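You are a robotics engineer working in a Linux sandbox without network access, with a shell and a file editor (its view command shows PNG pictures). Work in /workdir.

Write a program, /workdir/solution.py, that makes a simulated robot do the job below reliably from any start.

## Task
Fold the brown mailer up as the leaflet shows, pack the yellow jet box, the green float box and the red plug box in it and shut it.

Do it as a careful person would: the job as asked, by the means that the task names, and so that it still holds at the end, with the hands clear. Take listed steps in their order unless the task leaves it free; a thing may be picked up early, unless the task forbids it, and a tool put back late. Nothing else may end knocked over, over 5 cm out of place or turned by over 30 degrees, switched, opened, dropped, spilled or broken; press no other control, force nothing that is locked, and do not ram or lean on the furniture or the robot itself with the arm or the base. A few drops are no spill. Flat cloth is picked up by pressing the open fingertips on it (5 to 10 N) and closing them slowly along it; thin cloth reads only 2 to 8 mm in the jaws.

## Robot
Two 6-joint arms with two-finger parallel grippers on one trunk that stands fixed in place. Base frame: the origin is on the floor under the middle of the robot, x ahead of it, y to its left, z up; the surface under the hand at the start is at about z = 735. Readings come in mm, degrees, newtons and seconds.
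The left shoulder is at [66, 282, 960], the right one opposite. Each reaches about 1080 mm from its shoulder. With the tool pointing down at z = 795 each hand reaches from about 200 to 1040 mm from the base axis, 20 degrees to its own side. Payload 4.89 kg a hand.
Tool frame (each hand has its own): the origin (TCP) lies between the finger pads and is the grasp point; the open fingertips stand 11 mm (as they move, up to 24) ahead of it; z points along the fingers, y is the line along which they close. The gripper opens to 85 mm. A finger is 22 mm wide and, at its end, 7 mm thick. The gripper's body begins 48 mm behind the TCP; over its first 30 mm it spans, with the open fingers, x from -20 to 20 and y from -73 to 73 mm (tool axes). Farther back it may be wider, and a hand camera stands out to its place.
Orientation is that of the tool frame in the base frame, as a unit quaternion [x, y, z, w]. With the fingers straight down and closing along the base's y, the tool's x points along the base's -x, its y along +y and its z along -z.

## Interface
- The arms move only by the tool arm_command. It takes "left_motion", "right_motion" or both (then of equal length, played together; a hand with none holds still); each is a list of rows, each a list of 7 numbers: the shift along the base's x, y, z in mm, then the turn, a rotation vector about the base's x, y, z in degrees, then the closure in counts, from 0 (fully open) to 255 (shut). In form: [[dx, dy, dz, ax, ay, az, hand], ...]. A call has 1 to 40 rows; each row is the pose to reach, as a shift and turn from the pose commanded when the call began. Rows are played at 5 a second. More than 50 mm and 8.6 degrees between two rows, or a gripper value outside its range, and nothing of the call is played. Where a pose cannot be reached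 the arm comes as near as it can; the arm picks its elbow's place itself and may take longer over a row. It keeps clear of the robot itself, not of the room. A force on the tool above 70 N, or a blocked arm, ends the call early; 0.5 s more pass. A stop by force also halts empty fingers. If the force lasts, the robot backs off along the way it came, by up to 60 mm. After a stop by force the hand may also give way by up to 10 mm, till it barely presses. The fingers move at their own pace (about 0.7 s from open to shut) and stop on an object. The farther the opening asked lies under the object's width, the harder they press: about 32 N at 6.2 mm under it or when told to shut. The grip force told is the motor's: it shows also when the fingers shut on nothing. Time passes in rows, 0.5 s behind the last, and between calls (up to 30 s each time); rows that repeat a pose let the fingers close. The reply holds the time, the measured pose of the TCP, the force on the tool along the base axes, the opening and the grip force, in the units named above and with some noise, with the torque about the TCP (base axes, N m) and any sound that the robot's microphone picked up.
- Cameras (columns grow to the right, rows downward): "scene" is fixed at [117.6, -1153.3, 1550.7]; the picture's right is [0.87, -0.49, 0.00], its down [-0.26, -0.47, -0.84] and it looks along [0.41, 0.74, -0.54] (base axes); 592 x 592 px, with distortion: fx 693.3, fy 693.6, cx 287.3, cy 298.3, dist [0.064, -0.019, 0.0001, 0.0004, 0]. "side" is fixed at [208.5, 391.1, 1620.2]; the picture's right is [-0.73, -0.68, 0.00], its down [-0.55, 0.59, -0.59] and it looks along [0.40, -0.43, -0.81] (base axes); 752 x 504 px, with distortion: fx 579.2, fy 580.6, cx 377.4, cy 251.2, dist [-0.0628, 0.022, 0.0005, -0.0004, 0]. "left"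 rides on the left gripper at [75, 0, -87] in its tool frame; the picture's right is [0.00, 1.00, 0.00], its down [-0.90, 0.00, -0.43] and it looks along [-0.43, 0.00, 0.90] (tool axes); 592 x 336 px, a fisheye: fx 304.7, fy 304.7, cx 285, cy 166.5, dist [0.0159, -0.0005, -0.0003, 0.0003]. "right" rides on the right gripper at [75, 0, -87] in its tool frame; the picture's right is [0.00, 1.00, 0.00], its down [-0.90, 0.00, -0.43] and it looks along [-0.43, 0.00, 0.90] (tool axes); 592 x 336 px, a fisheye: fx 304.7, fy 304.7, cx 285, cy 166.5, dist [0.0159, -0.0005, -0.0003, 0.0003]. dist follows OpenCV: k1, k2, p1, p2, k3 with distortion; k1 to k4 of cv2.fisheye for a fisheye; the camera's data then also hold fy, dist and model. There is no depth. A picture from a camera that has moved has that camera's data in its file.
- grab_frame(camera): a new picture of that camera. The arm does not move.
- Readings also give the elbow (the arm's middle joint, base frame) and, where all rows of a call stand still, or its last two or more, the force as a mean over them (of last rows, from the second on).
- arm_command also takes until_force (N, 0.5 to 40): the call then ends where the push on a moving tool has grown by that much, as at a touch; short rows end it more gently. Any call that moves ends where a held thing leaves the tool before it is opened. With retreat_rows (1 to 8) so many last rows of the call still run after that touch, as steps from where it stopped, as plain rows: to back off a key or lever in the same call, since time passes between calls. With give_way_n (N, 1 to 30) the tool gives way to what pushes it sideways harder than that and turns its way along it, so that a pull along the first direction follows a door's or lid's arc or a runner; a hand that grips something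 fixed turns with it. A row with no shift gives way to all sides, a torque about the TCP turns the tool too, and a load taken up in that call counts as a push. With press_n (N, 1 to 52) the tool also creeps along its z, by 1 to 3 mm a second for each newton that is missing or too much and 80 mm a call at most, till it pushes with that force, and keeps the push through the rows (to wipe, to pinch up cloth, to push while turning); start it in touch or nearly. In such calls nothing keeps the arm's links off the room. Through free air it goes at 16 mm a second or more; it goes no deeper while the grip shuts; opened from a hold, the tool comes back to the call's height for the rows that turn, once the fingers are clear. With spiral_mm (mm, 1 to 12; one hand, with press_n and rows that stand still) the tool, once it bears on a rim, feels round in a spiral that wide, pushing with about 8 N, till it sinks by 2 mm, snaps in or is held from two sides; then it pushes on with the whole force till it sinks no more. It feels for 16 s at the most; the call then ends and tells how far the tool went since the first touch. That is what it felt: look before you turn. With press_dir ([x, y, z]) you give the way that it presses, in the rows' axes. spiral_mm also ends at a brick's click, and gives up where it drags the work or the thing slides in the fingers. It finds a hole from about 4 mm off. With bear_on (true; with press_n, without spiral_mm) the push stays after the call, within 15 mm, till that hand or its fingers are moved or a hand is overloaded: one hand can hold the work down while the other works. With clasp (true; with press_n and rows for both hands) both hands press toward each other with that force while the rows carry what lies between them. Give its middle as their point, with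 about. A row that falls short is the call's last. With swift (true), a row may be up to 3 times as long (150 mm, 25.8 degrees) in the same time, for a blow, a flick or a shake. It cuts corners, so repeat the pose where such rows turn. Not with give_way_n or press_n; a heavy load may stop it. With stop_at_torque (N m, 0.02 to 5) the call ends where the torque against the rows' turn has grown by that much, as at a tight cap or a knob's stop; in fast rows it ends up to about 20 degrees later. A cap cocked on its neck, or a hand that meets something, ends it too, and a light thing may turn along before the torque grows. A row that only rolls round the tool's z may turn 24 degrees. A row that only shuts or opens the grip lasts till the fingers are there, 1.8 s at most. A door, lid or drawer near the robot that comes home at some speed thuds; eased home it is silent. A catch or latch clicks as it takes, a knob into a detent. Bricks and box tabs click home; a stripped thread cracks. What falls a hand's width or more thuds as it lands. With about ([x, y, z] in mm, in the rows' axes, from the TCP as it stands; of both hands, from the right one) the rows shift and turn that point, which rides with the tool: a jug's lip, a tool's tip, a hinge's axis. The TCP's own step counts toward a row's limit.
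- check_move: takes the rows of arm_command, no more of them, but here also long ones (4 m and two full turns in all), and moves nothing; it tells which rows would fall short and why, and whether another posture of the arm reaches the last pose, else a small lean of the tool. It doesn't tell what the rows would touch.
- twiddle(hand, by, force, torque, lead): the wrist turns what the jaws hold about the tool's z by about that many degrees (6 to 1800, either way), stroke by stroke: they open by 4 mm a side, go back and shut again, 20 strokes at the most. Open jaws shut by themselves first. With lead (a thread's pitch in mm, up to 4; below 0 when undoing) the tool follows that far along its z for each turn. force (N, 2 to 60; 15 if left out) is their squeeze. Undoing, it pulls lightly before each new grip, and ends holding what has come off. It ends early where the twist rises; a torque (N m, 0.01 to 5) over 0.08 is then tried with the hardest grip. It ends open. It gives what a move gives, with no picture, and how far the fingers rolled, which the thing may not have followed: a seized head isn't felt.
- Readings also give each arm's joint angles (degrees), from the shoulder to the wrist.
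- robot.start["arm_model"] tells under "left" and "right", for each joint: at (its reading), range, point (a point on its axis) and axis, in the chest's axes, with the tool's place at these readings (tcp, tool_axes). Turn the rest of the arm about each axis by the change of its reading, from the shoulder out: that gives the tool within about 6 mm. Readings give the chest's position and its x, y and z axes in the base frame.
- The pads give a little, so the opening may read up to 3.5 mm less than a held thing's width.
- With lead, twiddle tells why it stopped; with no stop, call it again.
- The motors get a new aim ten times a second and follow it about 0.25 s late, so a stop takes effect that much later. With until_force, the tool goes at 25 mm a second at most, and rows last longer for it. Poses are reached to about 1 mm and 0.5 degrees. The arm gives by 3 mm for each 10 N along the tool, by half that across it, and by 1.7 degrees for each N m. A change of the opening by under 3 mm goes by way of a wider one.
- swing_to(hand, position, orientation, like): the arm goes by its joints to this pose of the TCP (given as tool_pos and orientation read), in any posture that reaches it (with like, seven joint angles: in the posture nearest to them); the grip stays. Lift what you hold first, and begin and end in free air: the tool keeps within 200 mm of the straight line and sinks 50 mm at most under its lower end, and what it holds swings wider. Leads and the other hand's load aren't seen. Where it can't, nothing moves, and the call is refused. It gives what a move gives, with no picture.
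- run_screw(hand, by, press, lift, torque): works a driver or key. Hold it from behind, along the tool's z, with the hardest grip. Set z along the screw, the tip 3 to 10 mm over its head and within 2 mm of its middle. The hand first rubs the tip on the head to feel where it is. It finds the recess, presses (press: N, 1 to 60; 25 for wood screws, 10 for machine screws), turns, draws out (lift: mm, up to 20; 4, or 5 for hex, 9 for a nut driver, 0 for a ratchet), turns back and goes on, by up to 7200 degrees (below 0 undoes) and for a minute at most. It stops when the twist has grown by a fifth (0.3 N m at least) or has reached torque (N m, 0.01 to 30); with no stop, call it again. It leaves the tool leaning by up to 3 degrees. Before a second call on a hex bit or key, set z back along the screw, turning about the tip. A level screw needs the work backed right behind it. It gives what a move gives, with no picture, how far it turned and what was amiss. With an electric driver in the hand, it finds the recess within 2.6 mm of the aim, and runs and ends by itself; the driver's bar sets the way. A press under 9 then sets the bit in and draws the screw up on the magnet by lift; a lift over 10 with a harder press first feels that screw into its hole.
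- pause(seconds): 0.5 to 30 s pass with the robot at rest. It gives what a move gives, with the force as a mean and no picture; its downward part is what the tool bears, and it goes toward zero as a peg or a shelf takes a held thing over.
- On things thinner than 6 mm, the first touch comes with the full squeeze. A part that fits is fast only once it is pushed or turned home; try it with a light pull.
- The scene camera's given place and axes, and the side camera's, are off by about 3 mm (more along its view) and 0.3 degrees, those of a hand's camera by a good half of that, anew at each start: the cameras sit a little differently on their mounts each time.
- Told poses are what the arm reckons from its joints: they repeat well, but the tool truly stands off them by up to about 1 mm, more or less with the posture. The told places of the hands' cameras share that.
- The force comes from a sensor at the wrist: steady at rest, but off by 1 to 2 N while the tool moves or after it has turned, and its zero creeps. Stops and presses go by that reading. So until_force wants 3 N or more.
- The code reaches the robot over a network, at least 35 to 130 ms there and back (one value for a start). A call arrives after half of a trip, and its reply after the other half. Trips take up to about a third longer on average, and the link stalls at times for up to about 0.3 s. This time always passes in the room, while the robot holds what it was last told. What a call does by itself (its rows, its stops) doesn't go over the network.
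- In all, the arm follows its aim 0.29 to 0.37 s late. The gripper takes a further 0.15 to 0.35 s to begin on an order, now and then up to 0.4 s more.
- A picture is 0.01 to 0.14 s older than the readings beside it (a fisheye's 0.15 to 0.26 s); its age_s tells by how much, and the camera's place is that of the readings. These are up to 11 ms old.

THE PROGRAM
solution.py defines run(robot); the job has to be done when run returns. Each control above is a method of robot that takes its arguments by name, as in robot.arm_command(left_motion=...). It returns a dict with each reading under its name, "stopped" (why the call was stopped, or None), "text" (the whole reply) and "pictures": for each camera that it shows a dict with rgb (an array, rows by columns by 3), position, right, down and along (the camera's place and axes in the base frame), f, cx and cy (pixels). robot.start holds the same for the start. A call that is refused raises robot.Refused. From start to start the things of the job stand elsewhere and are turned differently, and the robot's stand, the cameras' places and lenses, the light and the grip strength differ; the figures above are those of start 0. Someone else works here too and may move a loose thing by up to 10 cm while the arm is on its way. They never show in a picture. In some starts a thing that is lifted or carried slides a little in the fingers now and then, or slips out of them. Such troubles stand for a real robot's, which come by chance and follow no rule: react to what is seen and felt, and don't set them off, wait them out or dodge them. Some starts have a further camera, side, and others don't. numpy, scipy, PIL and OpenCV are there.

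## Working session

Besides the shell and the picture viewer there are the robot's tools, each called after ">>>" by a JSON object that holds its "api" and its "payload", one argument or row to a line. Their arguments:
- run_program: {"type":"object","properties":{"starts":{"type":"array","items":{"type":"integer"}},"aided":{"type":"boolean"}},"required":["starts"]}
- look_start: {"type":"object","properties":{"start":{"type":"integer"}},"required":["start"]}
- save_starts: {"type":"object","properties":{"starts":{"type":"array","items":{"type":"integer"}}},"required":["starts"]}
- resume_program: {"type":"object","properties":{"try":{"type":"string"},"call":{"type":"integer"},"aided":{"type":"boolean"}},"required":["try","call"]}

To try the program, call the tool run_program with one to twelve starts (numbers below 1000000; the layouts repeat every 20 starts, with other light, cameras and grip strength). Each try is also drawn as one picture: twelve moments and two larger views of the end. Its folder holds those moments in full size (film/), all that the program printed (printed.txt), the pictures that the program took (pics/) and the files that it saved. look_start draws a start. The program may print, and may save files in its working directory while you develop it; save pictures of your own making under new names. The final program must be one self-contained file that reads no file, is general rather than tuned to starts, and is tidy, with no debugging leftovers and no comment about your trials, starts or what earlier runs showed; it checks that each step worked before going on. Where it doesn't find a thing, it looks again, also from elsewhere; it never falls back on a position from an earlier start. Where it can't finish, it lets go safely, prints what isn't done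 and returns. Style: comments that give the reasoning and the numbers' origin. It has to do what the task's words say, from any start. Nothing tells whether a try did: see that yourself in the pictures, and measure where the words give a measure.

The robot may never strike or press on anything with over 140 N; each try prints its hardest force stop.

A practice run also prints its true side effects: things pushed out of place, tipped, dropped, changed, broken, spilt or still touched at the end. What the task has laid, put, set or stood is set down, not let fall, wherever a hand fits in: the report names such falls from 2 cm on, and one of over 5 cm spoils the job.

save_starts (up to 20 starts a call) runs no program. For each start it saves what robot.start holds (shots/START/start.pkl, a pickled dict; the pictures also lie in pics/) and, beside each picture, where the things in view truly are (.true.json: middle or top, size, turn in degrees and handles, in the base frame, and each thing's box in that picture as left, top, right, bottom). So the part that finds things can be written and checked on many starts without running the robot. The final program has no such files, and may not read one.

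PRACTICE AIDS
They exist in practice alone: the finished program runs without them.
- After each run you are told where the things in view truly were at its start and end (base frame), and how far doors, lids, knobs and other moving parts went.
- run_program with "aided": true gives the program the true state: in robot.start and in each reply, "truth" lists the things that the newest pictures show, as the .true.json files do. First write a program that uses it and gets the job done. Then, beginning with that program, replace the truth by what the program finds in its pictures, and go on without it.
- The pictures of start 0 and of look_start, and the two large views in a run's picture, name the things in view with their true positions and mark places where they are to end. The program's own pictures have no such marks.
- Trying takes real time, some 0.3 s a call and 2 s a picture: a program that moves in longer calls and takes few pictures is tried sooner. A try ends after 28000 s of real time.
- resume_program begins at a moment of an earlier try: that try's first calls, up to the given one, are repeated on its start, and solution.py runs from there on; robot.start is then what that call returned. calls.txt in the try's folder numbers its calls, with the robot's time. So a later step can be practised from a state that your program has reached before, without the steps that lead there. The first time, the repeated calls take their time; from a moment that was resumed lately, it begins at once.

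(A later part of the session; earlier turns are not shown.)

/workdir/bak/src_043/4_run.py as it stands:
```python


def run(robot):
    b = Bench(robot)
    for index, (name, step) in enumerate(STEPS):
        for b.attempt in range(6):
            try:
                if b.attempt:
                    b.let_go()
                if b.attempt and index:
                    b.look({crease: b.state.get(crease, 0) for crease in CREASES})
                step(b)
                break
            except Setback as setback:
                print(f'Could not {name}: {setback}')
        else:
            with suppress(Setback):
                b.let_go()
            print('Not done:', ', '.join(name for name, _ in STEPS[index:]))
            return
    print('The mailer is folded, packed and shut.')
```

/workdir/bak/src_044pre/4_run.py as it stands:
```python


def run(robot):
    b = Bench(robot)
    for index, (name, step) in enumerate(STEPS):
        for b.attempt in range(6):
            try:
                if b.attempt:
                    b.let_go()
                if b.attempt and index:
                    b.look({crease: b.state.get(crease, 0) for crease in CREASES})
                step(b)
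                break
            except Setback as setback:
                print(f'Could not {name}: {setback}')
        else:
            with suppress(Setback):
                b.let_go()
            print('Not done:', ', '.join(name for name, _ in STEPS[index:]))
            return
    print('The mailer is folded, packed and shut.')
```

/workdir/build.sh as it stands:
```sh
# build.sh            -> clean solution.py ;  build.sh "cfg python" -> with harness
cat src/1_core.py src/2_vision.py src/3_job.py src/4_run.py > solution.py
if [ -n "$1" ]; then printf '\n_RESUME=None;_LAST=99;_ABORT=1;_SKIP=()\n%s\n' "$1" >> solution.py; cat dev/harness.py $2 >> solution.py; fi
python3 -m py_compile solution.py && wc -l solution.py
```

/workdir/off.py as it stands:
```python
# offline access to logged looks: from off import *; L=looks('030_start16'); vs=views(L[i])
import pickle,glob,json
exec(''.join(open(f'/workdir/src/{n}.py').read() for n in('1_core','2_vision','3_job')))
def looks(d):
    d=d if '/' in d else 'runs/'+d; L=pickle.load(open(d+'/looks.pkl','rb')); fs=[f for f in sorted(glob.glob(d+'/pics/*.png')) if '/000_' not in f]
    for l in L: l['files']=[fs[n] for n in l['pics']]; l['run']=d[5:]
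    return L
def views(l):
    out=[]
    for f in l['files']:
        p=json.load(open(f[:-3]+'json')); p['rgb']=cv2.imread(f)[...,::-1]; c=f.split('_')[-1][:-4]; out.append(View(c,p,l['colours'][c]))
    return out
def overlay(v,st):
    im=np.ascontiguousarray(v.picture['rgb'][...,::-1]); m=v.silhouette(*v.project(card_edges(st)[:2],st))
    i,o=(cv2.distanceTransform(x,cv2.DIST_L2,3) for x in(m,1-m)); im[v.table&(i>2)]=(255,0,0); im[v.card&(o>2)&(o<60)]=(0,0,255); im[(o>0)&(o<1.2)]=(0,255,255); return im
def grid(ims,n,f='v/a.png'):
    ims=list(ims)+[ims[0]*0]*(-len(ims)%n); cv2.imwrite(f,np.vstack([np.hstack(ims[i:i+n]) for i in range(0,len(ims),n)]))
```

```bash
cd /workdir && sed -n 400,760p src/3_job.py; cat src/4_run.py
```

```text
    b.move({hand: [finger(hinge + HALF, 34.5, gap=gap) for gap in range(62, 13, -12)] + [held(0, WALL + LID)]})
    b.pinch_card(hand, 'the tuck')
    # With 2 mm of slack the blank is not dragged. Bent to 135 degrees, the wall stays at about 70.
    b.move({hand: [held(a, WALL + LID - min(a / 45, 2)) for a in np.arange(7.5, 136, 7.5)]}, dwell=20)
    b.move({hand: [held(a, WALL + LID - 1) for a in range(127, 76, -7)]})
    b.move({hand: b.lifted(hand, 0, 50)}, dwell=2)
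    b.move({each: b.lifted(each, 45) for each in HANDS})
    b.look({'back': 70, 'tuck': 10})
    b.require('back', 50, 110)


def front_push(b, angle, radius=None):
    """The shut fingers' far edge behind the front wall. Beyond 132 degrees the wall pushes back
    hard, so the aim goes deeper by what the arm gives."""
    s = -SIGN[b.holder]
    point = on_wall(-1, angle, radius or np.interp(angle, [-10, 60], [60, 54]),
                    s * np.interp(angle, [90, 120], [25, 0]))
    return b.pose(point - 0.35 * max(angle - 132, 0) * W,
                  tool(s * np.interp(angle, [20, 100], [0, 8]), np.interp(angle, [60, 130], [25, 10])),
                  at=(-11, 0, SHUT_TIP[2]))


def back_push(b, angle, radius=54):
    """The shut fingers behind the back wall, reaching in from the left under the lid's wing."""
    axes = tool(np.interp(angle, [92, 120], [48, 12]), np.interp(angle, [65, 95, 115, 146], [-38, -30, -24, 0]))
    behind = HALF + tip_reach(axes, np.array([sin(angle), 0, -cos(angle)]))
    point = on_wall(1, angle, radius, np.interp(angle, [90, 122], [66, 0]), behind)
    return b.pose(point - 0.35 * max(angle - 132, 0) * W, axes)


def raise_front_wall(b):
    """The front wall overhangs the table, so a finger lifts it from below. It goes only to upright
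    for now, since the other hand holds the base, and springs back to about 45 degrees."""
    b.holder = b.near_hand()
    hand, s = OTHER[b.holder], -SIGN[b.holder]
    b.move({hand: [b.pose([-145, s * 50, 100], tool(0, 25)), b.pose([-138, s * 25, -17], tool(0, 25)),
                   front_push(b, -14, 62)],
            b.holder: landing(b, [10, -s * 35], tool(-s * 35))})
    b.move({hand: [front_push(b, a) for a in range(0, 91, 10)]}, dwell=3)
    b.move({hand: [front_push(b, a) for a in range(80, 29, -10)] + [front_push(b, 30, 80)]})
    b.move({each: b.lifted(each, 55) for each in HANDS})
    b.look({'front': 45})
    b.require('front', 30, 110)


def square_wall(b, wall):
    """Bends the back or front wall far enough over that it springs back to upright."""
    if wall == 'back':
        push, first, b.holder = back_push, 62, RIGHT
        way_in = [b.pose([20, 190, 100], tool(30)), b.pose([125, 175, 70], tool(48, -30)), back_push(b, 45, 65)]
        way_out = [b.pose([125, 90, 55], tool(48, -30)), b.pose([120, 175, 65], tool(40, -20))]
    else:
        push, first, b.holder = front_push, 26, b.near_hand()
        way_out = [b.pose([-120, -SIGN[b.holder] * 45, 100], tool(0, 18))]
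        way_in = way_out + [front_push(b, 25, 75)]
    hand, most = OTHER[b.holder], 160 + min(2 * b.attempt, 5)
    b.move({hand: way_in, b.holder: hold_side_flap(b)})
    b.move({hand: [push(b, a) for a in range(first, 135, 6)]}, pace=20)
    b.move({hand: [push(b, a) for a in np.linspace(138, most, 10)]}, dwell=20)
    b.move({hand: [push(b, a) for a in range(most - 5, 69, -9)]}, pace=20)
    b.move({hand: way_out})
    lift_spread(b, b.holder)
    # Bent so far, the wall presses its ears on the side flaps, and they stay bent back.
    b.look({wall: 91, f'left {wall} ear': -35, f'right {wall} ear': -35})
    b.require(wall, 86 - 3 * b.attempt, 105)


def fold_ears(b, hand):
    """Sweeps one side's two ears in to 160 degrees. The shut fingers go low behind each and 38 mm
    out along its 50, where they bend the ear's crease rather than the wall's."""
    s = SIGN[hand]

    def behind(end, angle, radius=38, w=14, clear=0):
        along = np.array([-end * sin(angle), s * cos(angle), 0])
        normal = np.array([end * cos(angle), s * sin(angle), 0])
        if end > 0:     # leaning out under the wing, and not back toward the leaflet
            axes = tool(s * np.interp(angle, [-50, 0, 60, 130], [42, 52, 52, 30]),
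                        np.interp(angle, [-50, 20, 110], [-12, 0, 16]))
        else:
            axes = tool(s * np.interp(angle, [-50, 30], [5, 32]), np.interp(angle, [-20, 60, 140], [18, 8, 0]))
        return b.pose([end * BASE_U, s * EAR_V, w] + radius * along
                      + (HALF + tip_reach(axes, normal) + clear) * normal, axes)

    hold_front_wall(b, OTHER[hand])
    for end in (1, -1):
        axes = turn(W, -b.state['yaw']) @ behind(end, -50).axes
        b.move({hand: [b.pose([end * 105, s * 160, 75], axes), b.pose([end * 112, s * 105, 18], axes),
                       behind(end, -50, 40, clear=2)]})
        b.move({hand: [behind(end, a) for a in range(-32, 161, 16)]}, dwell=10)
        b.move({hand: [behind(end, a) for a in (140, 120, 100)]
                + [behind(end, 85, clear=3), behind(end, 80, w=30, clear=25),
                   b.pose([end * 20, s * 170, 60], tool(s * 35))]})
    free_front_wall(b, OTHER[hand])
    b.look({f'{hand} back ear': 90, f'{hand} front ear': 90})
    for ear in ('back ear', 'front ear'):
        b.require(f'{hand} {ear}', 55, 135)


def roll_side_wall(b, hand):
    """Lifts the side flap by its edge like the tuck, raises it against the ears, rolls its inner
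    half over them between the jaws, and presses the tabs home with the palm."""
    s = SIGN[hand]

    def nail(v, w, lean=0, gap=0):      # the back of the inner finger's tip
        return b.pose([3, s * v, w], tool(s * lean), gap, (0, -s * (gap / 2 + 7), tip_ahead(gap)))

    def edge(angle, radius):            # that tip at the inner wall's edge, 66 mm from the wall's top
        return nail(RIDGE_V + radius * cos(angle) + 2.2 * sin(angle), HALF + radius * sin(angle) - 2.2 * cos(angle))

    def astride(w, lean, gap):          # the outer finger's pad keeps the outer wall upright
        return b.pose([3, s * 90.2, w], tool(s * lean), gap, pad(gap, s))

    def palm(w, gap, v=89.5, lean=0, fwd=34):       # tilted so that the palm meets the wall's top
        return b.pose([15, s * v, w], turn(U, -s * lean) @ tool(0, fwd), gap, pad(gap, s))

    if hand in b.locked:
        return
    pushed, clicks = 61.5 - b.attempt / 2, b.arms.clicks
    hold_front_wall(b, OTHER[hand])
    # Pushed by 5 mm, lifted and let down, the edge stays high enough for the finger to get under.
    b.move({hand: [nail(232, 40), nail(229, 8), edge(0, 72)]})
    b.move({hand: edge(0, pushed)}, pace=3)
    b.move({hand: [edge(a, pushed) for a in range(6, 61, 6)]}, dwell=1)
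    b.move({hand: [edge(a, 63) for a in (52, 44, 36, 28)] + [edge(22, 66), edge(20, 76)]})
    # From below, the finger follows the flap's arc up and over the rim while the jaws open round it.
    b.move({hand: [nail(*row) for row in (
        (228, 12, 30), (214, 11, 40), (202, 22, 42), (192, 40, 45), (180, 57, 48), (165, 73, 50, 15),
        (147, 86, 52, 30))]})
    b.move({hand: [nail(129, 95, 54, 45), nail(110, 100, 55, 60), nail(92, 101, 55, 62)]})
    # Astride the wall, the hand rights itself, and so the inner finger turns the inner wall down.
    b.move({hand: astride(42, 55, 62)}, pace=12)
    b.move({hand: [astride(50, 30, 52), astride(52, 10, 42)]}, swing=6)
    b.move({hand: [astride(42, 3, 38), astride(36, 0, 32)]}, pace=5, swing=4)
    # The jaws go down wide and shut on the way up; else they would jam the tabs on the floor.
    b.move({hand: [palm(38, 36, 91.5), palm(22, 36, 93, -3)]}, pace=8)
    for gaps in ((32, 28, 24), (20, 16, 12.5)):
        b.move({hand: [palm(26.5 - gap / 8, gap, 88.5 + gap / 8, 1.5 - gap / 8) for gap in np.repeat(gaps, 2)]})
    # The double wall is nearly 10 mm thick. A hard squeeze (3 mm) brings the tabs over their slots;
    # only a light one (8.5 mm) lets them be pushed down.
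    for w in (-3, -6, -9):      # about 38 to 52 N
        b.move({hand: [palm(25, 8.5), palm(19, 8.5)]}, pace=4)
        b.move({hand: b.lifted(hand, 0, 3)}, dwell=4)
        b.move({hand: [palm(19, 8.5)] * 3 + [palm(w, 8.5)]}, pace=4, dwell=6)
        b.move({hand: palm(11, 8.5)}, pace=6)
        if b.arms.clicks > clicks:
            b.locked.add(hand)
            break
        b.move({hand: [palm(11, 12.5)] * 3 + [palm(25, 12.5)]}, pace=4)
    b.move({hand: b.lifted(hand, 0, 24)}, dwell=2)
    if hand in b.locked:        # they click 1 mm short of home; a push on the inner edge seats them
        b.move({hand: [palm(w, 30, 108, -10) for w in (18, 0, 0, 0, 0, 0, 22)]}, pace=4)
    b.move({hand: [palm(40, 24, 97), palm(100, 24, 97, fwd=10)]})
    free_front_wall(b, OTHER[hand])
    b.look({f'{hand} {part}': 90 for part in ('outer', 'top', 'inner')})
    if hand not in b.locked:
        raise Setback('its tabs did not click')
    b.require(f'{hand} outer', 80, 100)


def slot(b, name):
    """Side by side the three boxes would leave the fingers no room. So the red one goes on the side
    it comes from, the yellow one beside it and the green one on the yellow one. All keep clear of
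    the walls, where the wings and the tuck come down, and 10 mm apart, for a finger."""
    if name == RED:
        return 3, SIGN[hand_for(b, RED)] * 27, CARD
    v = -np.copysign(17, b.packed[RED])
    stacked = name == GREEN and abs(b.packed[YELLOW] - v) < 40
    return 3, v, CARD + stacked * ITEMS[YELLOW][2]


def carry_in(b, hand, name):
    """The box travels low and round the lid's wing. It is high only briefly, over the wall, so
    that it has not far to fall if it slips."""
    s, (u, v), place = SIGN[hand], b.beside_mailer(name), slot(b, name)
    round_wing = u, s * max(abs(v), 225)
    b.move({hand: b.pose([*round_wing, 185], tool(), OPEN)})
    item = pick(b, hand, name)
    over_wall = [carrying(b, name, point) for point in (
        (0, s * 215, 35), (-5, s * 190, RIM + 15), (-5, place[1], RIM + 15), (*place[:2], RIM + 10))]
    b.move({hand: [carrying(b, name, [0, 0, 35], item), carrying(b, name, [*round_wing, 35]), *over_wall,
                   carrying(b, name, [*place[:2], 48], pace=15)]}, pace=30, laden=True)
    if not set_down(b, hand, name, place):
        b.move({hand: over_wall[::-1]}, pace=30, laden=True)
        raise Setback(f'the {name} does not go down into the mailer')
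    b.packed[name] = place[1]
    b.move({hand: b.pose([-30, place[1], 115], tool(), b.arms.aim[hand].gap)})


def spot_from_above(b, hand, name):
    """Brings the camera over a small box, where the height it lies at no longer shifts its v."""
    s = SIGN[hand]
    b.move({OTHER[hand]: b.pose([-10, -s * 260, 185], tool(-s * 25), OPEN)})
    for _ in range(4):
        b.spot(name, b.views_from({hand: b.pose([-10, b.beside_mailer(name)[1], 135], tool(), OPEN)}))
    return b.beside_mailer(name)


def push_clear(b, hand, u):
    """Pushes a box that has fallen onto or beside a side wall out to where the jaws have room. The
    other hand meanwhile slides the mailer 40 mm away, so that the fingers get down behind the box."""
    s, other = SIGN[hand], OTHER[hand]
    b.move({hand: b.home(hand)})
    hold_front_wall(b, other)
    pressing, light = b.lifted(other, 0), b.lifted(other, 4)
    b.move({other: [light, light._replace(place=light.place - turn(W, b.state['yaw']) @ V * s * 40)]}, pace=10)
    above, *sweep = (b.pose([min(u, -10), s * v, w], tool(0, 0, -s * 90), 30)       # the knuckles clear the lid
                     for v, w in ((5, 115), (5, RIM + 6), (75, RIM + 6), (75, 6), (170, 6), (160, 6)))
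    b.move({hand: above})
    b.move({hand: sweep}, pace=5, until_force=10)
    b.move({hand: b.lifted(hand, 90)})
    b.move({other: [light, pressing]}, pace=10)
    free_front_wall(b, other)


def pack(b, name):
    """Goes on until the box is seen to lie in the mailer."""
    for _ in range(7):
        if not b.spot(name, b.views):
            seen = b.spot(name, scan_table(b))
            b.let_go()
            b.look({})
            if not seen:
                raise Setback(f'the {name} was not found')
        hand, (u, v) = hand_for(b, name), b.beside_mailer(name)
        if name in b.packed and abs(u) < BASE_U and abs(v) < BASE_V:
            return
        if abs(u) < 100 and abs(v) < 220:       # the blank lay here, so the box has slipped or been moved
            u, v = spot_from_above(b, hand, name)
        if abs(u) > 75 or abs(v) > 168:         # the open gripper has room beside the wall
            carry_in(b, hand, name)
        elif abs(v) > 72:
            push_clear(b, hand, u)
        else:                                   # it has slipped into the mailer
            b.packed[name] = v
        b.look({})
    raise Setback(f'the {name} is still not in the mailer')


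def fold_wing(b, hand):
    """Sweeps a wing in while the other hand pinches the lid, which would else fold instead."""
    s, other = SIGN[hand], OTHER[hand]

    def behind(angle, radius=42, clear=0, w=122):       # halfway up the lid, where the wing is widest
        along, normal = np.array([-sin(angle), s * cos(angle), 0]), np.array([cos(angle), s * sin(angle), 0])
        axes = tool(s * np.interp(angle, [0, 90, 150], [50, 45, 25]), np.interp(angle, [0, 60, 150], [0, 5, 38]))
        return b.pose([61, s * WING_V, w] + radius * along + (HALF + tip_reach(axes, normal) + clear) * normal, axes)

    b.holder, way_in, most = other, over_lid(b, other), 162 + min(3 * b.attempt, 6)
    b.move({other: way_in + [b.pose([64, 0, 164], tool(0, 0, s * 90), OPEN, pace=25)]})
    b.pinch_card(other, 'the lid')
    b.move({hand: [behind(0, 100, 18, 140), behind(0, 42, 18)]})
    b.move({hand: [behind(a) for a in (15, 30, 45)]}, pace=15)
    b.move({hand: [behind(a) for a in (*range(60, 136, 15), 145, most - 5, most)]}, dwell=15)
    b.move({hand: [behind(a) for a in (145, 130, 115, 100)] + [behind(85, clear=3), behind(80, clear=35, w=130)]})
    b.move({other: b.lifted(other, 0, 60)})
    b.move({other: way_in[::-1], hand: b.home(hand)})
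    b.look({f'{hand} wing': 90})
    b.require(f'{hand} wing', 80, 115)


LID_HINGE = np.array([59, 0, 66.3])     # the ears let the back wall lean out by about 5 degrees


def lid_open(b):
    """The lid's angle above level."""
    return 180 - b.state['back'] - b.state['lid']


def on_tuck(lid, fold, radius):
    """A point of the tuck, with the lid `lid` degrees open and the tuck folded by `fold`."""
    return (LID_HINGE + LID * np.array([-cos(lid), 0, sin(lid)])
            + radius * np.array([-cos(lid - fold), 0, sin(lid - fold)]))


def fold_tuck(b):
    """Twists the pinched tuck over, the lid leaning back to spare the wrist. It is left short of
    square on purpose: its spring against the front wall is what keeps the lid shut."""
    hand = b.near_hand()
    s = SIGN[hand]

    def held(lid, fold, gap=0, radius=33):
        return b.pose(on_tuck(lid, fold, radius), tool(0, 90 - lid + fold, -s * 90), gap)

    hold_ridge(b, OTHER[hand])
    b.move({hand: over_lid(b, hand) + [held(lid_open(b), b.state['tuck'], OPEN)._replace(pace=25)]})
    b.pinch_card(hand, 'the tuck')
    # The rows are (lid, fold). Bent to 122 degrees, the tuck stays at about 67.
    b.move({hand: [held(*row) for row in np.linspace((97, 16), (142, 122), 11)]}, dwell=12)
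    b.move({hand: [held(*row) for row in np.linspace((135, 112), (105, 72), 5)]})
    b.move({hand: held(105, 72, 40)})
    b.move({hand: [held(105, 72, 40, 100), b.pose([-10, s * 170, 225], tool(s * 10, 20, -s * 30), 40)]})
    lift_spread(b, OTHER[hand])
    b.look({'lid': -18, 'tuck': 67})
    b.require('tuck', 50, 100)


def shut_lid(b):
    """The open jaws straddle lid and tuck like a V, which holds the tuck curled in past the front
    wall while the lid swings down. Then one finger presses the lid flat."""
    hand, start, tuck = b.near_hand(), lid_open(b), b.state['tuck']
    s = SIGN[hand]

    def astride(down, fold, gap=38, above=0):       # the near finger on the tuck; down runs from 0 to 90
        lid = np.interp(down, [0, 76, 90], [start, 36, 22])     # at 36 degrees the tuck nears the rim
        fwd = np.clip(57 - lid, above / 2.5 - 18, 22)
        # The jaws, the lid and the tuck form a triangle, which tells where the near finger bears.
        to_lid, to_tuck = max(90 - lid - fwd, 0), 90 - fold + lid + fwd
        radius = 32 if to_tuck > 60 else min(32, gap * cos(to_lid) / sin(to_lid + to_tuck) - 2)
        point = on_tuck(lid, fold, radius) + (HALF + above) * np.array([sin(lid - fold), 0, cos(lid - fold)])
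        return b.pose(point, tool(0, fwd, -s * 90), gap, pad(gap, -s))

    def press(lid, fwd=0, gap=80):      # the far finger on the lid, the near one outside the front wall
        return b.pose(LID_HINGE + [-66 * cos(lid), 0, 66 * sin(lid) + HALF], tool(0, fwd, -s * 90), gap, pad(gap, s))

    hold_ridge(b, OTHER[hand])
    b.move({hand: over_lid(b, hand)[:2]})
    if start > 36:      # curled to 114 degrees, the tuck's edge passes well inside the front wall
        b.move({hand: [astride(0, tuck, 56, above) for above in (50, 25)]})
        b.move({hand: [astride(0, tuck, 56, 4)]
                + [astride(*row) for row in np.linspace((0, tuck, 56), (6, 104, 56), 4)[1:]]}, pace=8)
        b.move({hand: [astride(*row) for row in (
            (12, 108, 50), (15, 108, 50), (18, 110, 44), (21, 110, 44), (24, 112), (27, 112))]})
        b.move({hand: [astride(down, 114) for down in (*range(34, 77, 7), 82, 86, 90)]}, pace=10)
        b.move({hand: [press(21, 18, 48), press(20, 14, 58), press(19, 9, 69), press(18, 5)]}, dwell=3)
    else:               # the tuck is in already
        b.move({hand: [press(60), press(40), press(25)]})
    b.move({hand: [press(lid) for lid in (15, 10, 5, 0, -4)]}, dwell=10)
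    b.move({hand: b.lifted(hand, 60)}, pace=10)
    lift_spread(b, OTHER[hand])
    b.look({'lid': 90, 'tuck': 90})
    if lid_open(b) < 20:        # from above, the side walls hide a lid that stands a little ajar
        b.look({}, {each: b.pose([0, way * 210, 70], tool(way * 55), 40) for each, way in SIGN.items()})
        b.move({each: b.home(each) for each in HANDS})
    if lid_open(b) > 5:
        raise Setback(f'it stands {lid_open(b):.0f} degrees open')
    b.require('tuck', 78, 125)      # outside the front wall it would stand off at about 67


STEPS = [
    ('lay the blank ready', lay_ready),
    ('raise the back wall', raise_back_wall),
    ('raise the front wall', raise_front_wall),
    *((f'square the {wall} wall', partial(square_wall, wall=wall)) for wall in ('back', 'front')),
    *((f'fold the {hand} ears in', partial(fold_ears, hand=hand)) for hand in (LEFT, RIGHT)),
    *((f'lock the {hand} side wall', partial(roll_side_wall, hand=hand)) for hand in (RIGHT, LEFT)),
    *((f'pack the {name}', partial(pack, name=name)) for name in ITEMS),
    *((f'fold the {hand} wing', partial(fold_wing, hand=hand)) for hand in (RIGHT, LEFT)),
    ('fold the tuck', fold_tuck),
    ('shut the lid', shut_lid)]


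def run(robot):
    """Takes the steps in order. After a setback the hands let go, look again and repeat the step."""
    b = Bench(robot)
    for index, (name, step) in enumerate(STEPS):
        for b.attempt in range(6):
            try:
                if b.attempt:
                    b.let_go()
                if b.attempt and index:
                    b.look({crease: b.state.get(crease, 0) for crease in CREASES})
                step(b)
                break
            except Setback as setback:
                print(f'Could not {name}: {setback}')
        else:
            with suppress(Setback):
                b.let_go()
            print('Not done:', ', '.join(name for name, _ in STEPS[index:]))
            return
    print('The mailer is folded, packed and shut.')
```

```bash
cd /workdir && ls runs | tail -30; ls runs/044_start1004 runs/044_start1012; cat runs/044_start1004/printed.txt; cat runs/044_start1012/printed.txt; cat dev/harness.py; cat mkresume.py
```

```text
035_start20
036_start33
037_start28
038_start28
039_start28
040_start28
041_start28
042_start28
043_start21
043_start25
043_start27
043_start29
043_start34
043_start36
043_start38
043_start39
043_start40
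043_start42
044_start1003
044_start1004
044_start1006
044_start1008
044_start1010
044_start1011
044_start1012
044_start1013
044_start1015
044_start1017
045_start1013
046_start1013
runs/044_start1004:
calls.txt
film
film.png
pics
printed.txt
solution.py

runs/044_start1012:
calls.txt
film
film.png
pics
printed.txt
solution.py
Could not raise the back wall: the fingers measure 0.0 mm, not the tuck
Could not raise the back wall: the fingers measure 0.0 mm, not the tuck
Could not raise the back wall: the fingers measure 0.0 mm, not the tuck
The mailer is folded, packed and shut.
Could not square the front wall: stopped in row 11 (left hand): the force on the tool passed its limit at 70 N (the readings are from after the stop); the commanded pose is now the measured one
The mailer is folded, packed and shut.

# ---------------- dev harness
import sys as _sys, pickle as _pk, time as _tm
_F=open('log.txt','w'); _N={'call':0,'pic':0,'look':0}; _T={}; _OLD={}; _B=[]; _T0=_tm.time(); _LOOKS=[]
def _say(*a): print(*a,file=_F,flush=True)
def _short(n):
    w=n.split(); return {'front':'F','back':'B','lid':'Lid','tuck':'T'}[n] if len(w)==1 else w[0][0].upper()+''.join(x[0] for x in w[1:])
def _truth(o):
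    for t in o.get('truth',[]):
        n=t['name']
        if 'now' in t: _T[n[13:].replace('wall top','top').replace(' wall','').replace('lid wing','wing').replace(' flap','')]=t['now']
        elif n=='brown mailer': _T.update(x=t['centre'][0],y=t['centre'][1],yaw=wrap(t['yaw']+90),tilt=t['tilt'])
        elif n in ITEMS: _T[n]=(*t['centre'],t['yaw'],t['tilt'])
    ch={k:v for k,v in _T.items() if (v!=_OLD.get(k) if k in ITEMS else abs(v-_OLD.get(k,0))>(1.5 if k in PANELS else .8))}; _OLD.update(ch)
    return ' '.join(f'{k[:3]}={[round(x) for x in v]}'.replace(' ','') if k in ITEMS else f'{_short(k) if k in PANELS else k}={v:.0f}' for k,v in ch.items())
def _where():
    f=_sys._getframe(2)
    while f.f_code.co_name in('_send','move','pinch','view','views_from','<listcomp>','arm_command','grab_frame'): f=f.f_back
    return f'{f.f_code.co_name[:12]}+{f.f_lineno-f.f_code.co_firstlineno}'
class _Rob:
    def __init__(s,r): s.r=r; s.Refused=r.Refused; s.start=r.start
    def arm_command(s,**k):
        _N['call']+=1; o=s.r.arm_command(**k); b=_B[0]; t=f"{_N['call']} {_where()} t={o['t']:.0f}"; st=b.state or frame(0,0); A=turn(W,st['yaw'])
        for h in HANDS:
            if h+'_motion' not in k and not o['stopped']: continue
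            p=np.array(o[h+'_tool_pos']); z=Rotation.from_quat(o[h+'_orientation']).as_matrix()[:,2]; aim=b.arms.aim[h].place+k.get(h+'_motion',[[0,0,0]])[-1][:3]
            t+=f" |{h[0]}{np.round((p+24*z-to_base(st,[0,0,0]))@A).astype(int).tolist()} e{np.round((p-aim)@A,1).tolist()} F{np.round(np.array(o[h+'_wrist_force'])@A).astype(int).tolist()} o{o[h+'_opening']}".replace(', ',',')
        if o['stopped']: t+=' STOP:'+str(o['stopped'])[:70]
        for ln in o['text'].split('\n'):
            if not ln.startswith(('t:','left_','right_','chest','stopped','stops so far','left joints allow','right joints allow')): t+=' TXT:'+ln[:150]
        _say(t,_truth(o)); return o
    def grab_frame(s,camera):
        _N['call']+=1; o=s.r.grab_frame(camera=camera); o['pictures'][camera]['n']=_N['pic']; t=_truth(o)
        if t: _say(_N['call'],'pic',_N['pic'],t)
        _N['pic']+=1; return o
    def __getattr__(s,n):
        def f(**k): _N['call']+=1; o=getattr(s.r,n)(**k); _say(_N['call'],n,_truth(o)); return o
        return f
def _rec(kind,views,**k):
    _LOOKS.append(dict(kind=kind,pics=[v.picture.get('n') for v in views],truth=dict(_T),colours=_B[0].colours,**k)); _pk.dump(_LOOKS,open('looks.pkl','wb'))
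def _report(views,st):
    e=' '.join(f"{k}{wrap(st[k]-_T[k]):+.1f}" if k in _T else f'{k}={st[k]:.1f}' for k in('x','y','yaw'))
    e+=' '+' '.join(f"{_short(k)}={st[k]:.0f}"+(f"/{_T[k]:.0f}" if k in _T else '') for k in PANELS if k in st and abs(st[k]-_T.get(k,0))>(4 if _T else 8))
    _say('LOOK',[v.picture.get('n') for v in views],e,f'misfit={misfit(views,st):.3f}')
_fm=fit_mailer
def fit_mailer(views,state,expected,*a,**k):
    st=_fm(views,state,expected,*a,**k); _rec('look',views,state=dict(state),expected=expected,result=st); _report(views,st); return st
_fo=fit_outline
def fit_outline(views,state,doubt,*a,**k):
    st=_fo(views,state,doubt,*a,**k); who=_sys._getframe(1).f_code.co_name
    if who in('survey','lay_ready','calibrate','locate_blank'):
        _rec(who,views,state=dict(state),doubt=doubt,result=st); _report(views,st)
        if who=='calibrate': _say('MOUNT',[[round(st[h,k],2) for k in range(6)] for h in HANDS])
    return st
_fi=fit_item
def fit_item(view,state,name,near,*a,**k):
    r=_fi(view,state,name,near,*a,**k); _rec('item',[view],state=dict(state),name=name,near=near,result=r); t=_T.get(name)
    _say('ITEM',view.picture.get('n'),name[:3],r if r is None or t is None else np.round([r[0]-t[0],r[1]-t[1],wrap(r[2]-t[3],180)],1)); return r
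_init=Bench.__init__
def _binit(b,robot):
    _B.append(b)
    if _RESUME: robot.start={**robot.start,'pictures':{}}
    _init(b,robot)
    if _RESUME:
        d=_pk.load(open(f'/workdir/runs/{_RESUME[0]}/step{_RESUME[1]}.pkl','rb')); _N['call']=d.pop('call')
        b.arms.aim.update({h:Pose(*p) for h,p in d.pop('aim').items()}); _T.update(d.pop('truth')); d['views']=[View(c,p,d['colours'][c]) for c,p in d['views']]; b.__dict__.update(d); b.packed=b.packed or {}
Bench.__init__=_binit
def _wrap(i,name,step):
    def f(b):
        if _RESUME and i<_RESUME[1] or i in _SKIP: return
        if i>_LAST: raise SystemExit(0)
        _say(f"STEP {i} {name} try {b.attempt} call {_N['call']} real {_tm.time()-_T0:.0f}")
        if not b.attempt:
            d={k:v for k,v in b.__dict__.items() if k not in('robot','arms','move','attempt')}
            _pk.dump(dict(d,views=[(v.camera,v.picture) for v in b.views],call=_N['call'],aim={h:tuple(p) for h,p in b.arms.aim.items()},truth=dict(_T)),open(f'step{i}.pkl','wb'))
        try: step(b)
        except Setback as e:
            _say('SETBACK',name,e); _N['sb']=_N.get('sb',0)+1
            if _N['sb']>=_ABORT: print('ABORT',name,e); b.robot.grab_frame(camera='scene'); raise SystemExit(0)
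            raise
    return name,f
STEPS=[_wrap(i,*x) for i,x in enumerate(STEPS)]
_run=run
def run(robot): _truth(robot.start); _run(_Rob(robot))
# mkresume.py RUN STEP CALL : rebuild stepN.pkl of a clean run from its pictures (CALL = 2nd picture of the look before)
import sys
from off import *
run,step,call=sys.argv[1],int(sys.argv[2]),int(sys.argv[3]); col={}
fs=[f for f in sorted(glob.glob(f'runs/{run}/pics/*.png')) if '/000_' not in f and int(f.split('/')[-1][:3])<=call]
def V_(f):
    p=json.load(open(f[:-3]+'json')); p['rgb']=cv2.imread(f)[...,::-1]; c=f.split('_')[-1][:-4]; v=View(c,p,col.get(c)); col[c]=v.table_colour; return v
vs=[V_(f) for f in fs]; st=fit_outline(vs[:4],find_blank(vs[:4]),frame(30,30,10)); table,leaf=find_table(vs[:4],st); spots={n:spot_item(vs[:4],n,table) for n in ITEMS}
i=[i for i in range(len(vs)-5) if all(abs(vs[i+k].picture['right'][0])>.9 for k in range(4)) and [v.camera[0] for v in vs[i:i+6]]==list('lrlrlr')][-1]
mounts={(h,k):1.5 if k<3 else .2 for h in HANDS for k in range(6)}
st=fit_outline(vs[i:i+6],fit_outline(vs[i-2:i],find_blank(vs[i-2:i]),frame(30,30,10)),{**frame(10,10,3),'front':2,**mounts})
d=pickle.load(open(f'runs/043_start40/step{step}.pkl','rb'))
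if step>1: st=fit_mailer(vs[-2:],{**st,**{c:d['state'][c] for c in CREASES}},{})
print({k:round(float(v),1) for k,v in st.items() if k not in CREASES})
d.update(colours=col,state=st,table=table,leaflet=leaf,spots=spots,views=[(v.camera,v.picture) for v in vs[-2:]],call=call,aim={},truth={})
pickle.dump(d,open(f'runs/{run}/step{step}.pkl','wb'))
```

```bash
cd /workdir && head -c 600 runs/044_start1004/calls.txt; echo; wc runs/044_start1004/calls.txt; sed -n 30,140p runs/044_start1004/calls.txt | cut -c1-160
```

```text
1 1.2 s arm_command
2 3.3 s arm_command
3 3.4 s grab_frame
4 3.5 s grab_frame
5 6.1 s arm_command
6 6.2 s grab_frame
7 6.3 s grab_frame
8 8.9 s arm_command
9 11.1 s arm_command
10 11.1 s grab_frame
11 13.9 s arm_command
12 16.2 s arm_command
13 17.6 s arm_command
14 17.6 s grab_frame
15 20.0 s arm_command
16 22.2 s arm_command
17 25.2 s arm_command
18 28.0 s arm_command
19 29.6 s arm_command
20 31.1 s arm_command
21 33.1 s arm_command
22 35.6 s arm_command
23 37.8 s arm_command
24 37.8 s grab_frame
25 39.9 s arm_command
26 42.2 s arm_command
27 43.6 s arm_command
28 43.6 s grab_frame
29 46.0 s
 417 1668 9738 runs/044_start1004/calls.txt
30 48.2 s arm_command
31 49.8 s arm_command
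32 52.6 s arm_command
33 54.0 s arm_command
34 55.5 s arm_command
35 57.5 s arm_command
36 59.6 s arm_command
37 61.8 s arm_command
38 61.9 s grab_frame
39 64.8 s arm_command
40 67.2 s arm_command
41 68.5 s arm_command
42 68.6 s grab_frame
43 70.9 s arm_command
44 73.2 s arm_command
45 76.3 s arm_command
46 79.2 s arm_command
47 80.7 s arm_command
48 82.3 s arm_command
49 84.2 s arm_command
50 86.8 s arm_command
51 86.8 s grab_frame
52 86.9 s grab_frame
53 90.9 s arm_command
54 96.1 s arm_command
55 97.4 s arm_command
56 100.3 s arm_command
57 100.4 s grab_frame
58 100.5 s grab_frame
59 104.3 s arm_command
60 106.3 s arm_command
61 107.4 s arm_command
62 110.2 s arm_command
63 110.3 s grab_frame
64 110.4 s grab_frame
65 114.3 s arm_command
66 114.4 s grab_frame
67 114.5 s grab_frame
68 120.1 s arm_command
69 120.2 s grab_frame
70 120.2 s grab_frame
71 123.8 s arm_command
72 124.0 s grab_frame
73 124.0 s grab_frame
74 129.0 s arm_command
75 130.6 s arm_command
76 133.5 s arm_command
77 135.3 s arm_command
78 137.9 s arm_command
79 140.0 s arm_command
80 140.9 s arm_command
81 142.2 s arm_command
82 143.8 s arm_command
83 145.9 s arm_command
84 147.3 s arm_command
85 149.0 s arm_command
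86 151.2 s arm_command
87 154.3 s arm_command
88 156.1 s arm_command
89 156.1 s grab_frame
90 156.2 s grab_frame
91 159.1 s arm_command
92 161.5 s arm_command
93 161.5 s grab_frame
94 161.6 s grab_frame
95 164.2 s arm_command
96 164.3 s grab_frame
97 164.4 s grab_frame
98 168.5 s arm_command
99 168.5 s grab_frame
100 168.6 s grab_frame
101 174.2 s arm_command
102 174.3 s grab_frame
103 174.3 s grab_frame
104 177.9 s arm_command
105 178.0 s grab_frame
106 178.1 s grab_frame
107 183.1 s arm_command
108 184.6 s arm_command
109 187.6 s arm_command
110 189.3 s arm_command
111 191.9 s arm_command
112 193.8 s arm_command
113 194.8 s arm_command
114 196.1 s arm_command
115 197.9 s arm_command
116 199.8 s arm_command
117 201.2 s arm_command
118 202.7 s arm_command
119 204.9 s arm_command
120 208.0 s arm_command
121 209.8 s arm_command
122 209.8 s grab_frame
123 209.9 s grab_frame
124 212.8 s arm_command
125 215.4 s arm_command
126 215.5 s grab_frame
127 215.6 s grab_frame
128 218.1 s arm_command
129 218.2 s grab_frame
130 218.3 s grab_frame
131 222.4 s arm_command
132 222.5 s grab_frame
133 222.6 s grab_frame
134 228.2 s arm_command
135 228.2 s grab_frame
136 228.3 s grab_frame
137 231.9 s arm_command
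138 232.0 s grab_frame
139 232.1 s grab_frame
140 237.0 s arm_command
```

```bash
cd /workdir && sh build.sh "_ABORT=3;_LAST=4"
```

```text
1369 solution.py
```

>>> {"api": "run_program", "payload": {
  "starts": [1004,1012,3000,3001,3002,3004,3005,3007,3009,3012],
  "aided": true
}}

```text
start 1004: the program ran to its end; ended at 350 s after 184 calls; force stops 0; side effects: none; picture: runs/047_start1004/film.png
truly, at the start (base frame, mm): brown mailer middle [562.0, -25.0, 736.0], turned -94.0 degrees; yellow jet box middle [810.0, 238.0, 743.0], turned -166.0 degrees; brown mailer inside top [566.0, -26.0, 738.0], turned -94.0 degrees; green float box middle [646.0, 343.0, 747.0], turned 105.0 degrees; red plug box middle [647.0, -239.0, 746.0], turned 112.0 degrees; brown mailer left inner wall middle [576.0, 166.0, 736.0], turned to 0.0 degrees (shut 90.0, open 0.0); brown mailer right inner wall middle [547.0, -217.0, 736.0], turned to 0.0 degrees (shut 90.0, open 0.0); brown mailer right wall top middle [550.0, -182.0, 736.0], turned to 0.0 degrees (shut 90.0, open 0.0); brown mailer left wall top middle [573.0, 131.0, 736.0], turned to 0.0 degrees (shut 90.0, open 0.0); brown mailer right outer wall middle [553.0, -146.0, 736.0], turned to -0.0 degrees (shut 90.0, open 0.0); brown mailer right front ear middle [469.0, -127.0, 736.0], turned to -0.0 degrees (shut 90.0, open 0.0); brown mailer left outer wall middle [571.0, 95.0, 736.0], turned to -0.0 degrees (shut 90.0, open 0.0); brown mailer left back ear middle [655.0, 77.0, 736.0], turned to 0.0 degrees (shut 90.0, open 0.0); brown mailer right back ear middle [638.0, -140.0, 736.0], turned to 0.0 degrees (shut 90.0, open 0.0); brown mailer left lid wing middle [740.0, 63.0,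 736.0], turned to 0.0 degrees (shut 90.0, open 0.0); brown mailer front wall middle [476.0, -19.0, 736.0], turned to -0.0 degrees (shut 90.0, open 0.0)
truly, at the end (base frame, mm): brown mailer middle [564.0, 42.0, 737.0], turned -88.0 degrees; yellow jet box middle [853.0, 255.0, 743.0], turned -180.0 degrees; brown mailer inside top [568.0, 43.0, 738.0], turned -88.0 degrees; green float box middle [679.0, 385.0, 747.0], turned 179.0 degrees; red plug box middle [700.0, -275.0, 746.0], turned 180.0 degrees; brown mailer left lid wing middle [609.0, 145.0, 854.0], turned to 0.1 degrees (shut 90.0, open 0.0); brown mailer right lid wing middle [617.0, -57.0, 854.0], turned to 0.1 degrees (shut 90.0, open 0.0); brown mailer right front ear middle [501.0, -65.0, 768.0], turned to -34.1 degrees (shut 90.0, open 0.0); brown mailer right inner wall middle [572.0, -150.0, 737.0], turned to 0.6 degrees (shut 90.0, open 0.0); brown mailer left inner wall middle [556.0, 234.0, 736.0], turned to 0.7 degrees (shut 90.0, open 0.0); brown mailer tuck flap middle [604.0, 44.0, 934.0], turned to 11.9 degrees (shut 90.0, open 0.0); brown mailer left front ear middle [493.0, 144.0, 768.0], turned to -34.1 degrees (shut 90.0, open 0.0); brown mailer right wall top middle [570.0, -114.0, 737.0], turned to -0.7 degrees (shut 90.0, open 0.0); brown mailer left wall top middle [557.0, 199.0, 737.0], turned to -0.7 degrees (shut 90.0, open 0.0); brown mailer left back ear middle [626.0, 150.0, 768.0], turned to -33.8 degrees (shut 90.0, open 0.0); brown mailer right back ear middle [634.0, -60.0, 768.0], turned to -33.8 degrees (shut 90.0, open 0.0)
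truly, parts that move: brown mailer left inner wall turns from 90 (shut) to 0 (open) degrees: 0 at the start, 0 to 0.9 on the way, 0.7 at the end; brown mailer right inner wall turns from 90 (shut) to 0 (open) degrees: 0 at the start, 0 to 0.9 on the way, 0.6 at the end; brown mailer right wall top turns from 90 (shut) to 0 (open) degrees: 0 at the start, -0.8 to 0 on the way, -0.7 at the end; brown mailer left wall top turns from 90 (shut) to 0 (open) degrees: 0 at the start, -0.8 to 0 on the way, -0.7 at the end; brown mailer right outer wall turns from 90 (shut) to 0 (open) degrees: -0 at the start, -0 to 0.6 on the way, 0.2 at the end; brown mailer right front ear turns from 90 (shut) to 0 (open) degrees: -0 at the start, -71.6 to 0.1 on the way, -34.1 at the end; brown mailer left outer wall turns from 90 (shut) to 0 (open) degrees: -0 at the start, -0 to 0.2 on the way, 0 at the end; brown mailer left back ear turns from 90 (shut) to 0 (open) degrees: 0 at the start, -71.3 to 0.1 on the way, -33.8 at the end
Could not raise the back wall: the fingers measure 0.0 mm, not the tuck
Could not raise the back wall: the fingers measure 0.0 mm, not the tuck

start 1012: the program ran to its end; ended at 238 s after 139 calls; force stops 0; side effects: parts mailer is still touched; picture: runs/047_start1012/film.png
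truly, at the start (base frame, mm): brown mailer middle [545.0, -15.0, 736.0], turned -69.0 degrees; yellow jet box middle [498.0, 269.0, 743.0], turned 94.0 degrees; brown mailer inside top [548.0, -14.0, 738.0], turned -69.0 degrees; green float box middle [780.0, 346.0, 747.0], turned 125.0 degrees; red plug box middle [582.0, -302.0, 746.0], turned 124.0 degrees; brown mailer right inner wall middle [615.0, -194.0, 736.0], turned to 0.0 degrees (shut 90.0, open 0.0); brown mailer right wall top middle [602.0, -161.0, 736.0], turned to 0.0 degrees (shut 90.0, open 0.0); brown mailer right outer wall middle [589.0, -128.0, 736.0], turned to -0.0 degrees (shut 90.0, open 0.0); brown mailer left inner wall middle [474.0, 164.0, 736.0], turned to 0.0 degrees (shut 90.0, open 0.0); brown mailer right front ear middle [505.0, -147.0, 736.0], turned to -0.0 degrees (shut 90.0, open 0.0); brown mailer right back ear middle [663.0, -85.0, 736.0], turned to 0.0 degrees (shut 90.0, open 0.0); brown mailer left wall top middle [487.0, 131.0, 736.0], turned to 0.0 degrees (shut 90.0, open 0.0); brown mailer left back ear middle [584.0, 117.0, 736.0], turned to 0.0 degrees (shut 90.0, open 0.0); brown mailer left outer wall middle [500.0, 98.0, 736.0], turned to -0.0 degrees (shut 90.0, open 0.0); mailer leaflet middle [796.0, -423.0, 868.0], turned -83.0 degrees; brown mailer left lid wing middle [667.0, 141.0, 736.0], turned to 0.0 degrees (shut 90.0, open 0.0)
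truly, at the end (base frame, mm): brown mailer middle [517.0, 8.0, 736.0], turned -88.0 degrees; yellow jet box middle [506.0, 390.0, 743.0], turned 180.0 degrees; brown mailer inside top [521.0, 8.0, 738.0], turned -88.0 degrees; green float box middle [780.0, 346.0, 747.0], turned 125.0 degrees; red plug box middle [601.0, -350.0, 746.0], turned -180.0 degrees; brown mailer tuck flap middle [770.0, 19.0, 737.0], turned to -0.0 degrees (shut 90.0, open 0.0); brown mailer front wall middle [431.0, 4.0, 737.0], turned to 0.1 degrees (shut 90.0, open 0.0); brown mailer lid middle [689.0, 16.0, 737.0], turned to 0.0 degrees (shut 90.0, open 0.0); brown mailer right front ear middle [437.0, -104.0, 737.0], turned to 0.0 degrees (shut 90.0, open 0.0); brown mailer right outer wall middle [523.0, -113.0, 737.0], turned to 0.1 degrees (shut 90.0, open 0.0); brown mailer right wall top middle [524.0, -149.0, 737.0], turned to 0.0 degrees (shut 90.0, open 0.0); brown mailer left lid wing middle [684.0, 116.0, 737.0], turned to 0.4 degrees (shut 90.0, open 0.0); brown mailer right lid wing middle [693.0, -85.0, 737.0], turned to 0.1 degrees (shut 90.0, open 0.0); brown mailer back wall middle [604.0, 12.0, 737.0], turned to -0.0 degrees (shut 90.0, open 0.0); brown mailer right back ear middle [607.0, -97.0, 737.0], turned to 0.1 degrees (shut 90.0, open 0.0); brown mailer right inner wall middle [526.0, -184.0, 737.0], turned to 0.0 degrees (shut 90.0, open 0.0)
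truly, parts that move: brown mailer right inner wall turns from 90 (shut) to 0 (open) degrees: 0 at the start, 0 to 0 on the way, 0 at the end; brown mailer right wall top turns from 90 (shut) to 0 (open) degrees: 0 at the start, 0 to 0 on the way, 0 at the end; brown mailer right outer wall turns from 90 (shut) to 0 (open) degrees: -0 at the start, -0 to 0.1 on the way, 0.1 at the end; brown mailer left inner wall turns from 90 (shut) to 0 (open) degrees: 0 at the start, 0 to 0 on the way, 0 at the end; brown mailer right front ear turns from 90 (shut) to 0 (open) degrees: -0 at the start, -0 to -0 on the way, 0 at the end; brown mailer right back ear turns from 90 (shut) to 0 (open) degrees: 0 at the start, 0 to 0.1 on the way, 0.1 at the end; brown mailer left wall top turns from 90 (shut) to 0 (open) degrees: 0 at the start, 0 to 0 on the way, -0 at the end; brown mailer left back ear turns from 90 (shut) to 0 (open) degrees: 0 at the start, 0 to 0.4 on the way, 0.3 at the end
Could not raise the back wall: the fingers measure 0.0 mm, not the tuck
Could not raise the back wall: the fingers measure 0.0 mm, not the tuck
ABORT raise the back wall the fingers measure 0.0 mm, not the tuck

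start 3000: the program ran to its end; ended at 220 s after 110 calls; force stops 0; side effects: none; picture: runs/047_start3000/film.png
truly, at the start (base frame, mm): brown mailer middle [636.0, -62.0, 736.0], turned -79.0 degrees; yellow jet box middle [610.0, 318.0, 743.0], turned 139.0 degrees; brown mailer inside top [640.0, -62.0, 738.0], turned -79.0 degrees; green float box middle [765.0, 219.0, 747.0], turned -18.0 degrees; red plug box middle [721.0, -391.0, 746.0], turned 62.0 degrees; brown mailer right inner wall middle [671.0, -251.0, 736.0], turned to 0.0 degrees (shut 90.0, open 0.0); brown mailer right wall top middle [664.0, -217.0, 736.0], turned to 0.0 degrees (shut 90.0, open 0.0); brown mailer right outer wall middle [658.0, -181.0, 736.0], turned to -0.0 degrees (shut 90.0, open 0.0); brown mailer right back ear middle [739.0, -154.0, 736.0], turned to 0.0 degrees (shut 90.0, open 0.0); brown mailer right front ear middle [572.0, -185.0, 736.0], turned to -0.0 degrees (shut 90.0, open 0.0); brown mailer right lid wing middle [823.0, -130.0, 736.0], turned to 0.0 degrees (shut 90.0, open 0.0); brown mailer back wall middle [721.0, -46.0, 736.0], turned to -0.0 degrees (shut 90.0, open 0.0); mailer leaflet middle [903.0, -438.0, 868.0], turned -84.0 degrees; brown mailer front wall middle [551.0, -78.0, 736.0], turned to 0.0 degrees (shut 90.0, open 0.0); brown mailer left inner wall middle [601.0, 127.0, 736.0], turned to 0.0 degrees (shut 90.0, open 0.0); brown mailer lid middle [804.0, -31.0, 736.0], turned to -0.0 degrees (shut 90.0, open 0.0)
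truly, at the end (base frame, mm): brown mailer middle [608.0, 89.0, 737.0], turned -86.0 degrees; yellow jet box middle [748.0, 370.0, 743.0], turned 180.0 degrees; brown mailer inside top [612.0, 89.0, 738.0], turned -86.0 degrees; green float box middle [869.0, 345.0, 747.0], turned 0.0 degrees; red plug box middle [721.0, -391.0, 746.0], turned 62.0 degrees; brown mailer left lid wing middle [649.0, 193.0, 854.0], turned to 0.4 degrees (shut 90.0, open 0.0); brown mailer right lid wing middle [663.0, -9.0, 854.0], turned to 0.4 degrees (shut 90.0, open 0.0); brown mailer right front ear middle [549.0, -21.0, 768.0], turned to -30.9 degrees (shut 90.0, open 0.0); brown mailer left inner wall middle [595.0, 280.0, 736.0], turned to 0.5 degrees (shut 90.0, open 0.0); brown mailer right inner wall middle [622.0, -103.0, 737.0], turned to 0.8 degrees (shut 90.0, open 0.0); brown mailer left front ear middle [535.0, 189.0, 768.0], turned to -30.9 degrees (shut 90.0, open 0.0); brown mailer tuck flap middle [647.0, 91.0, 934.0], turned to 10.4 degrees (shut 90.0, open 0.0); brown mailer left wall top middle [597.0, 245.0, 737.0], turned to -0.6 degrees (shut 90.0, open 0.0); brown mailer right wall top middle [619.0, -68.0, 737.0], turned to -0.7 degrees (shut 90.0, open 0.0); brown mailer left back ear middle [667.0, 197.0, 768.0], turned to -35.7 degrees (shut 90.0, open 0.0); brown mailer right back ear middle [682.0, -11.0, 768.0], turned to -35.7 degrees (shut 90.0, open 0.0)
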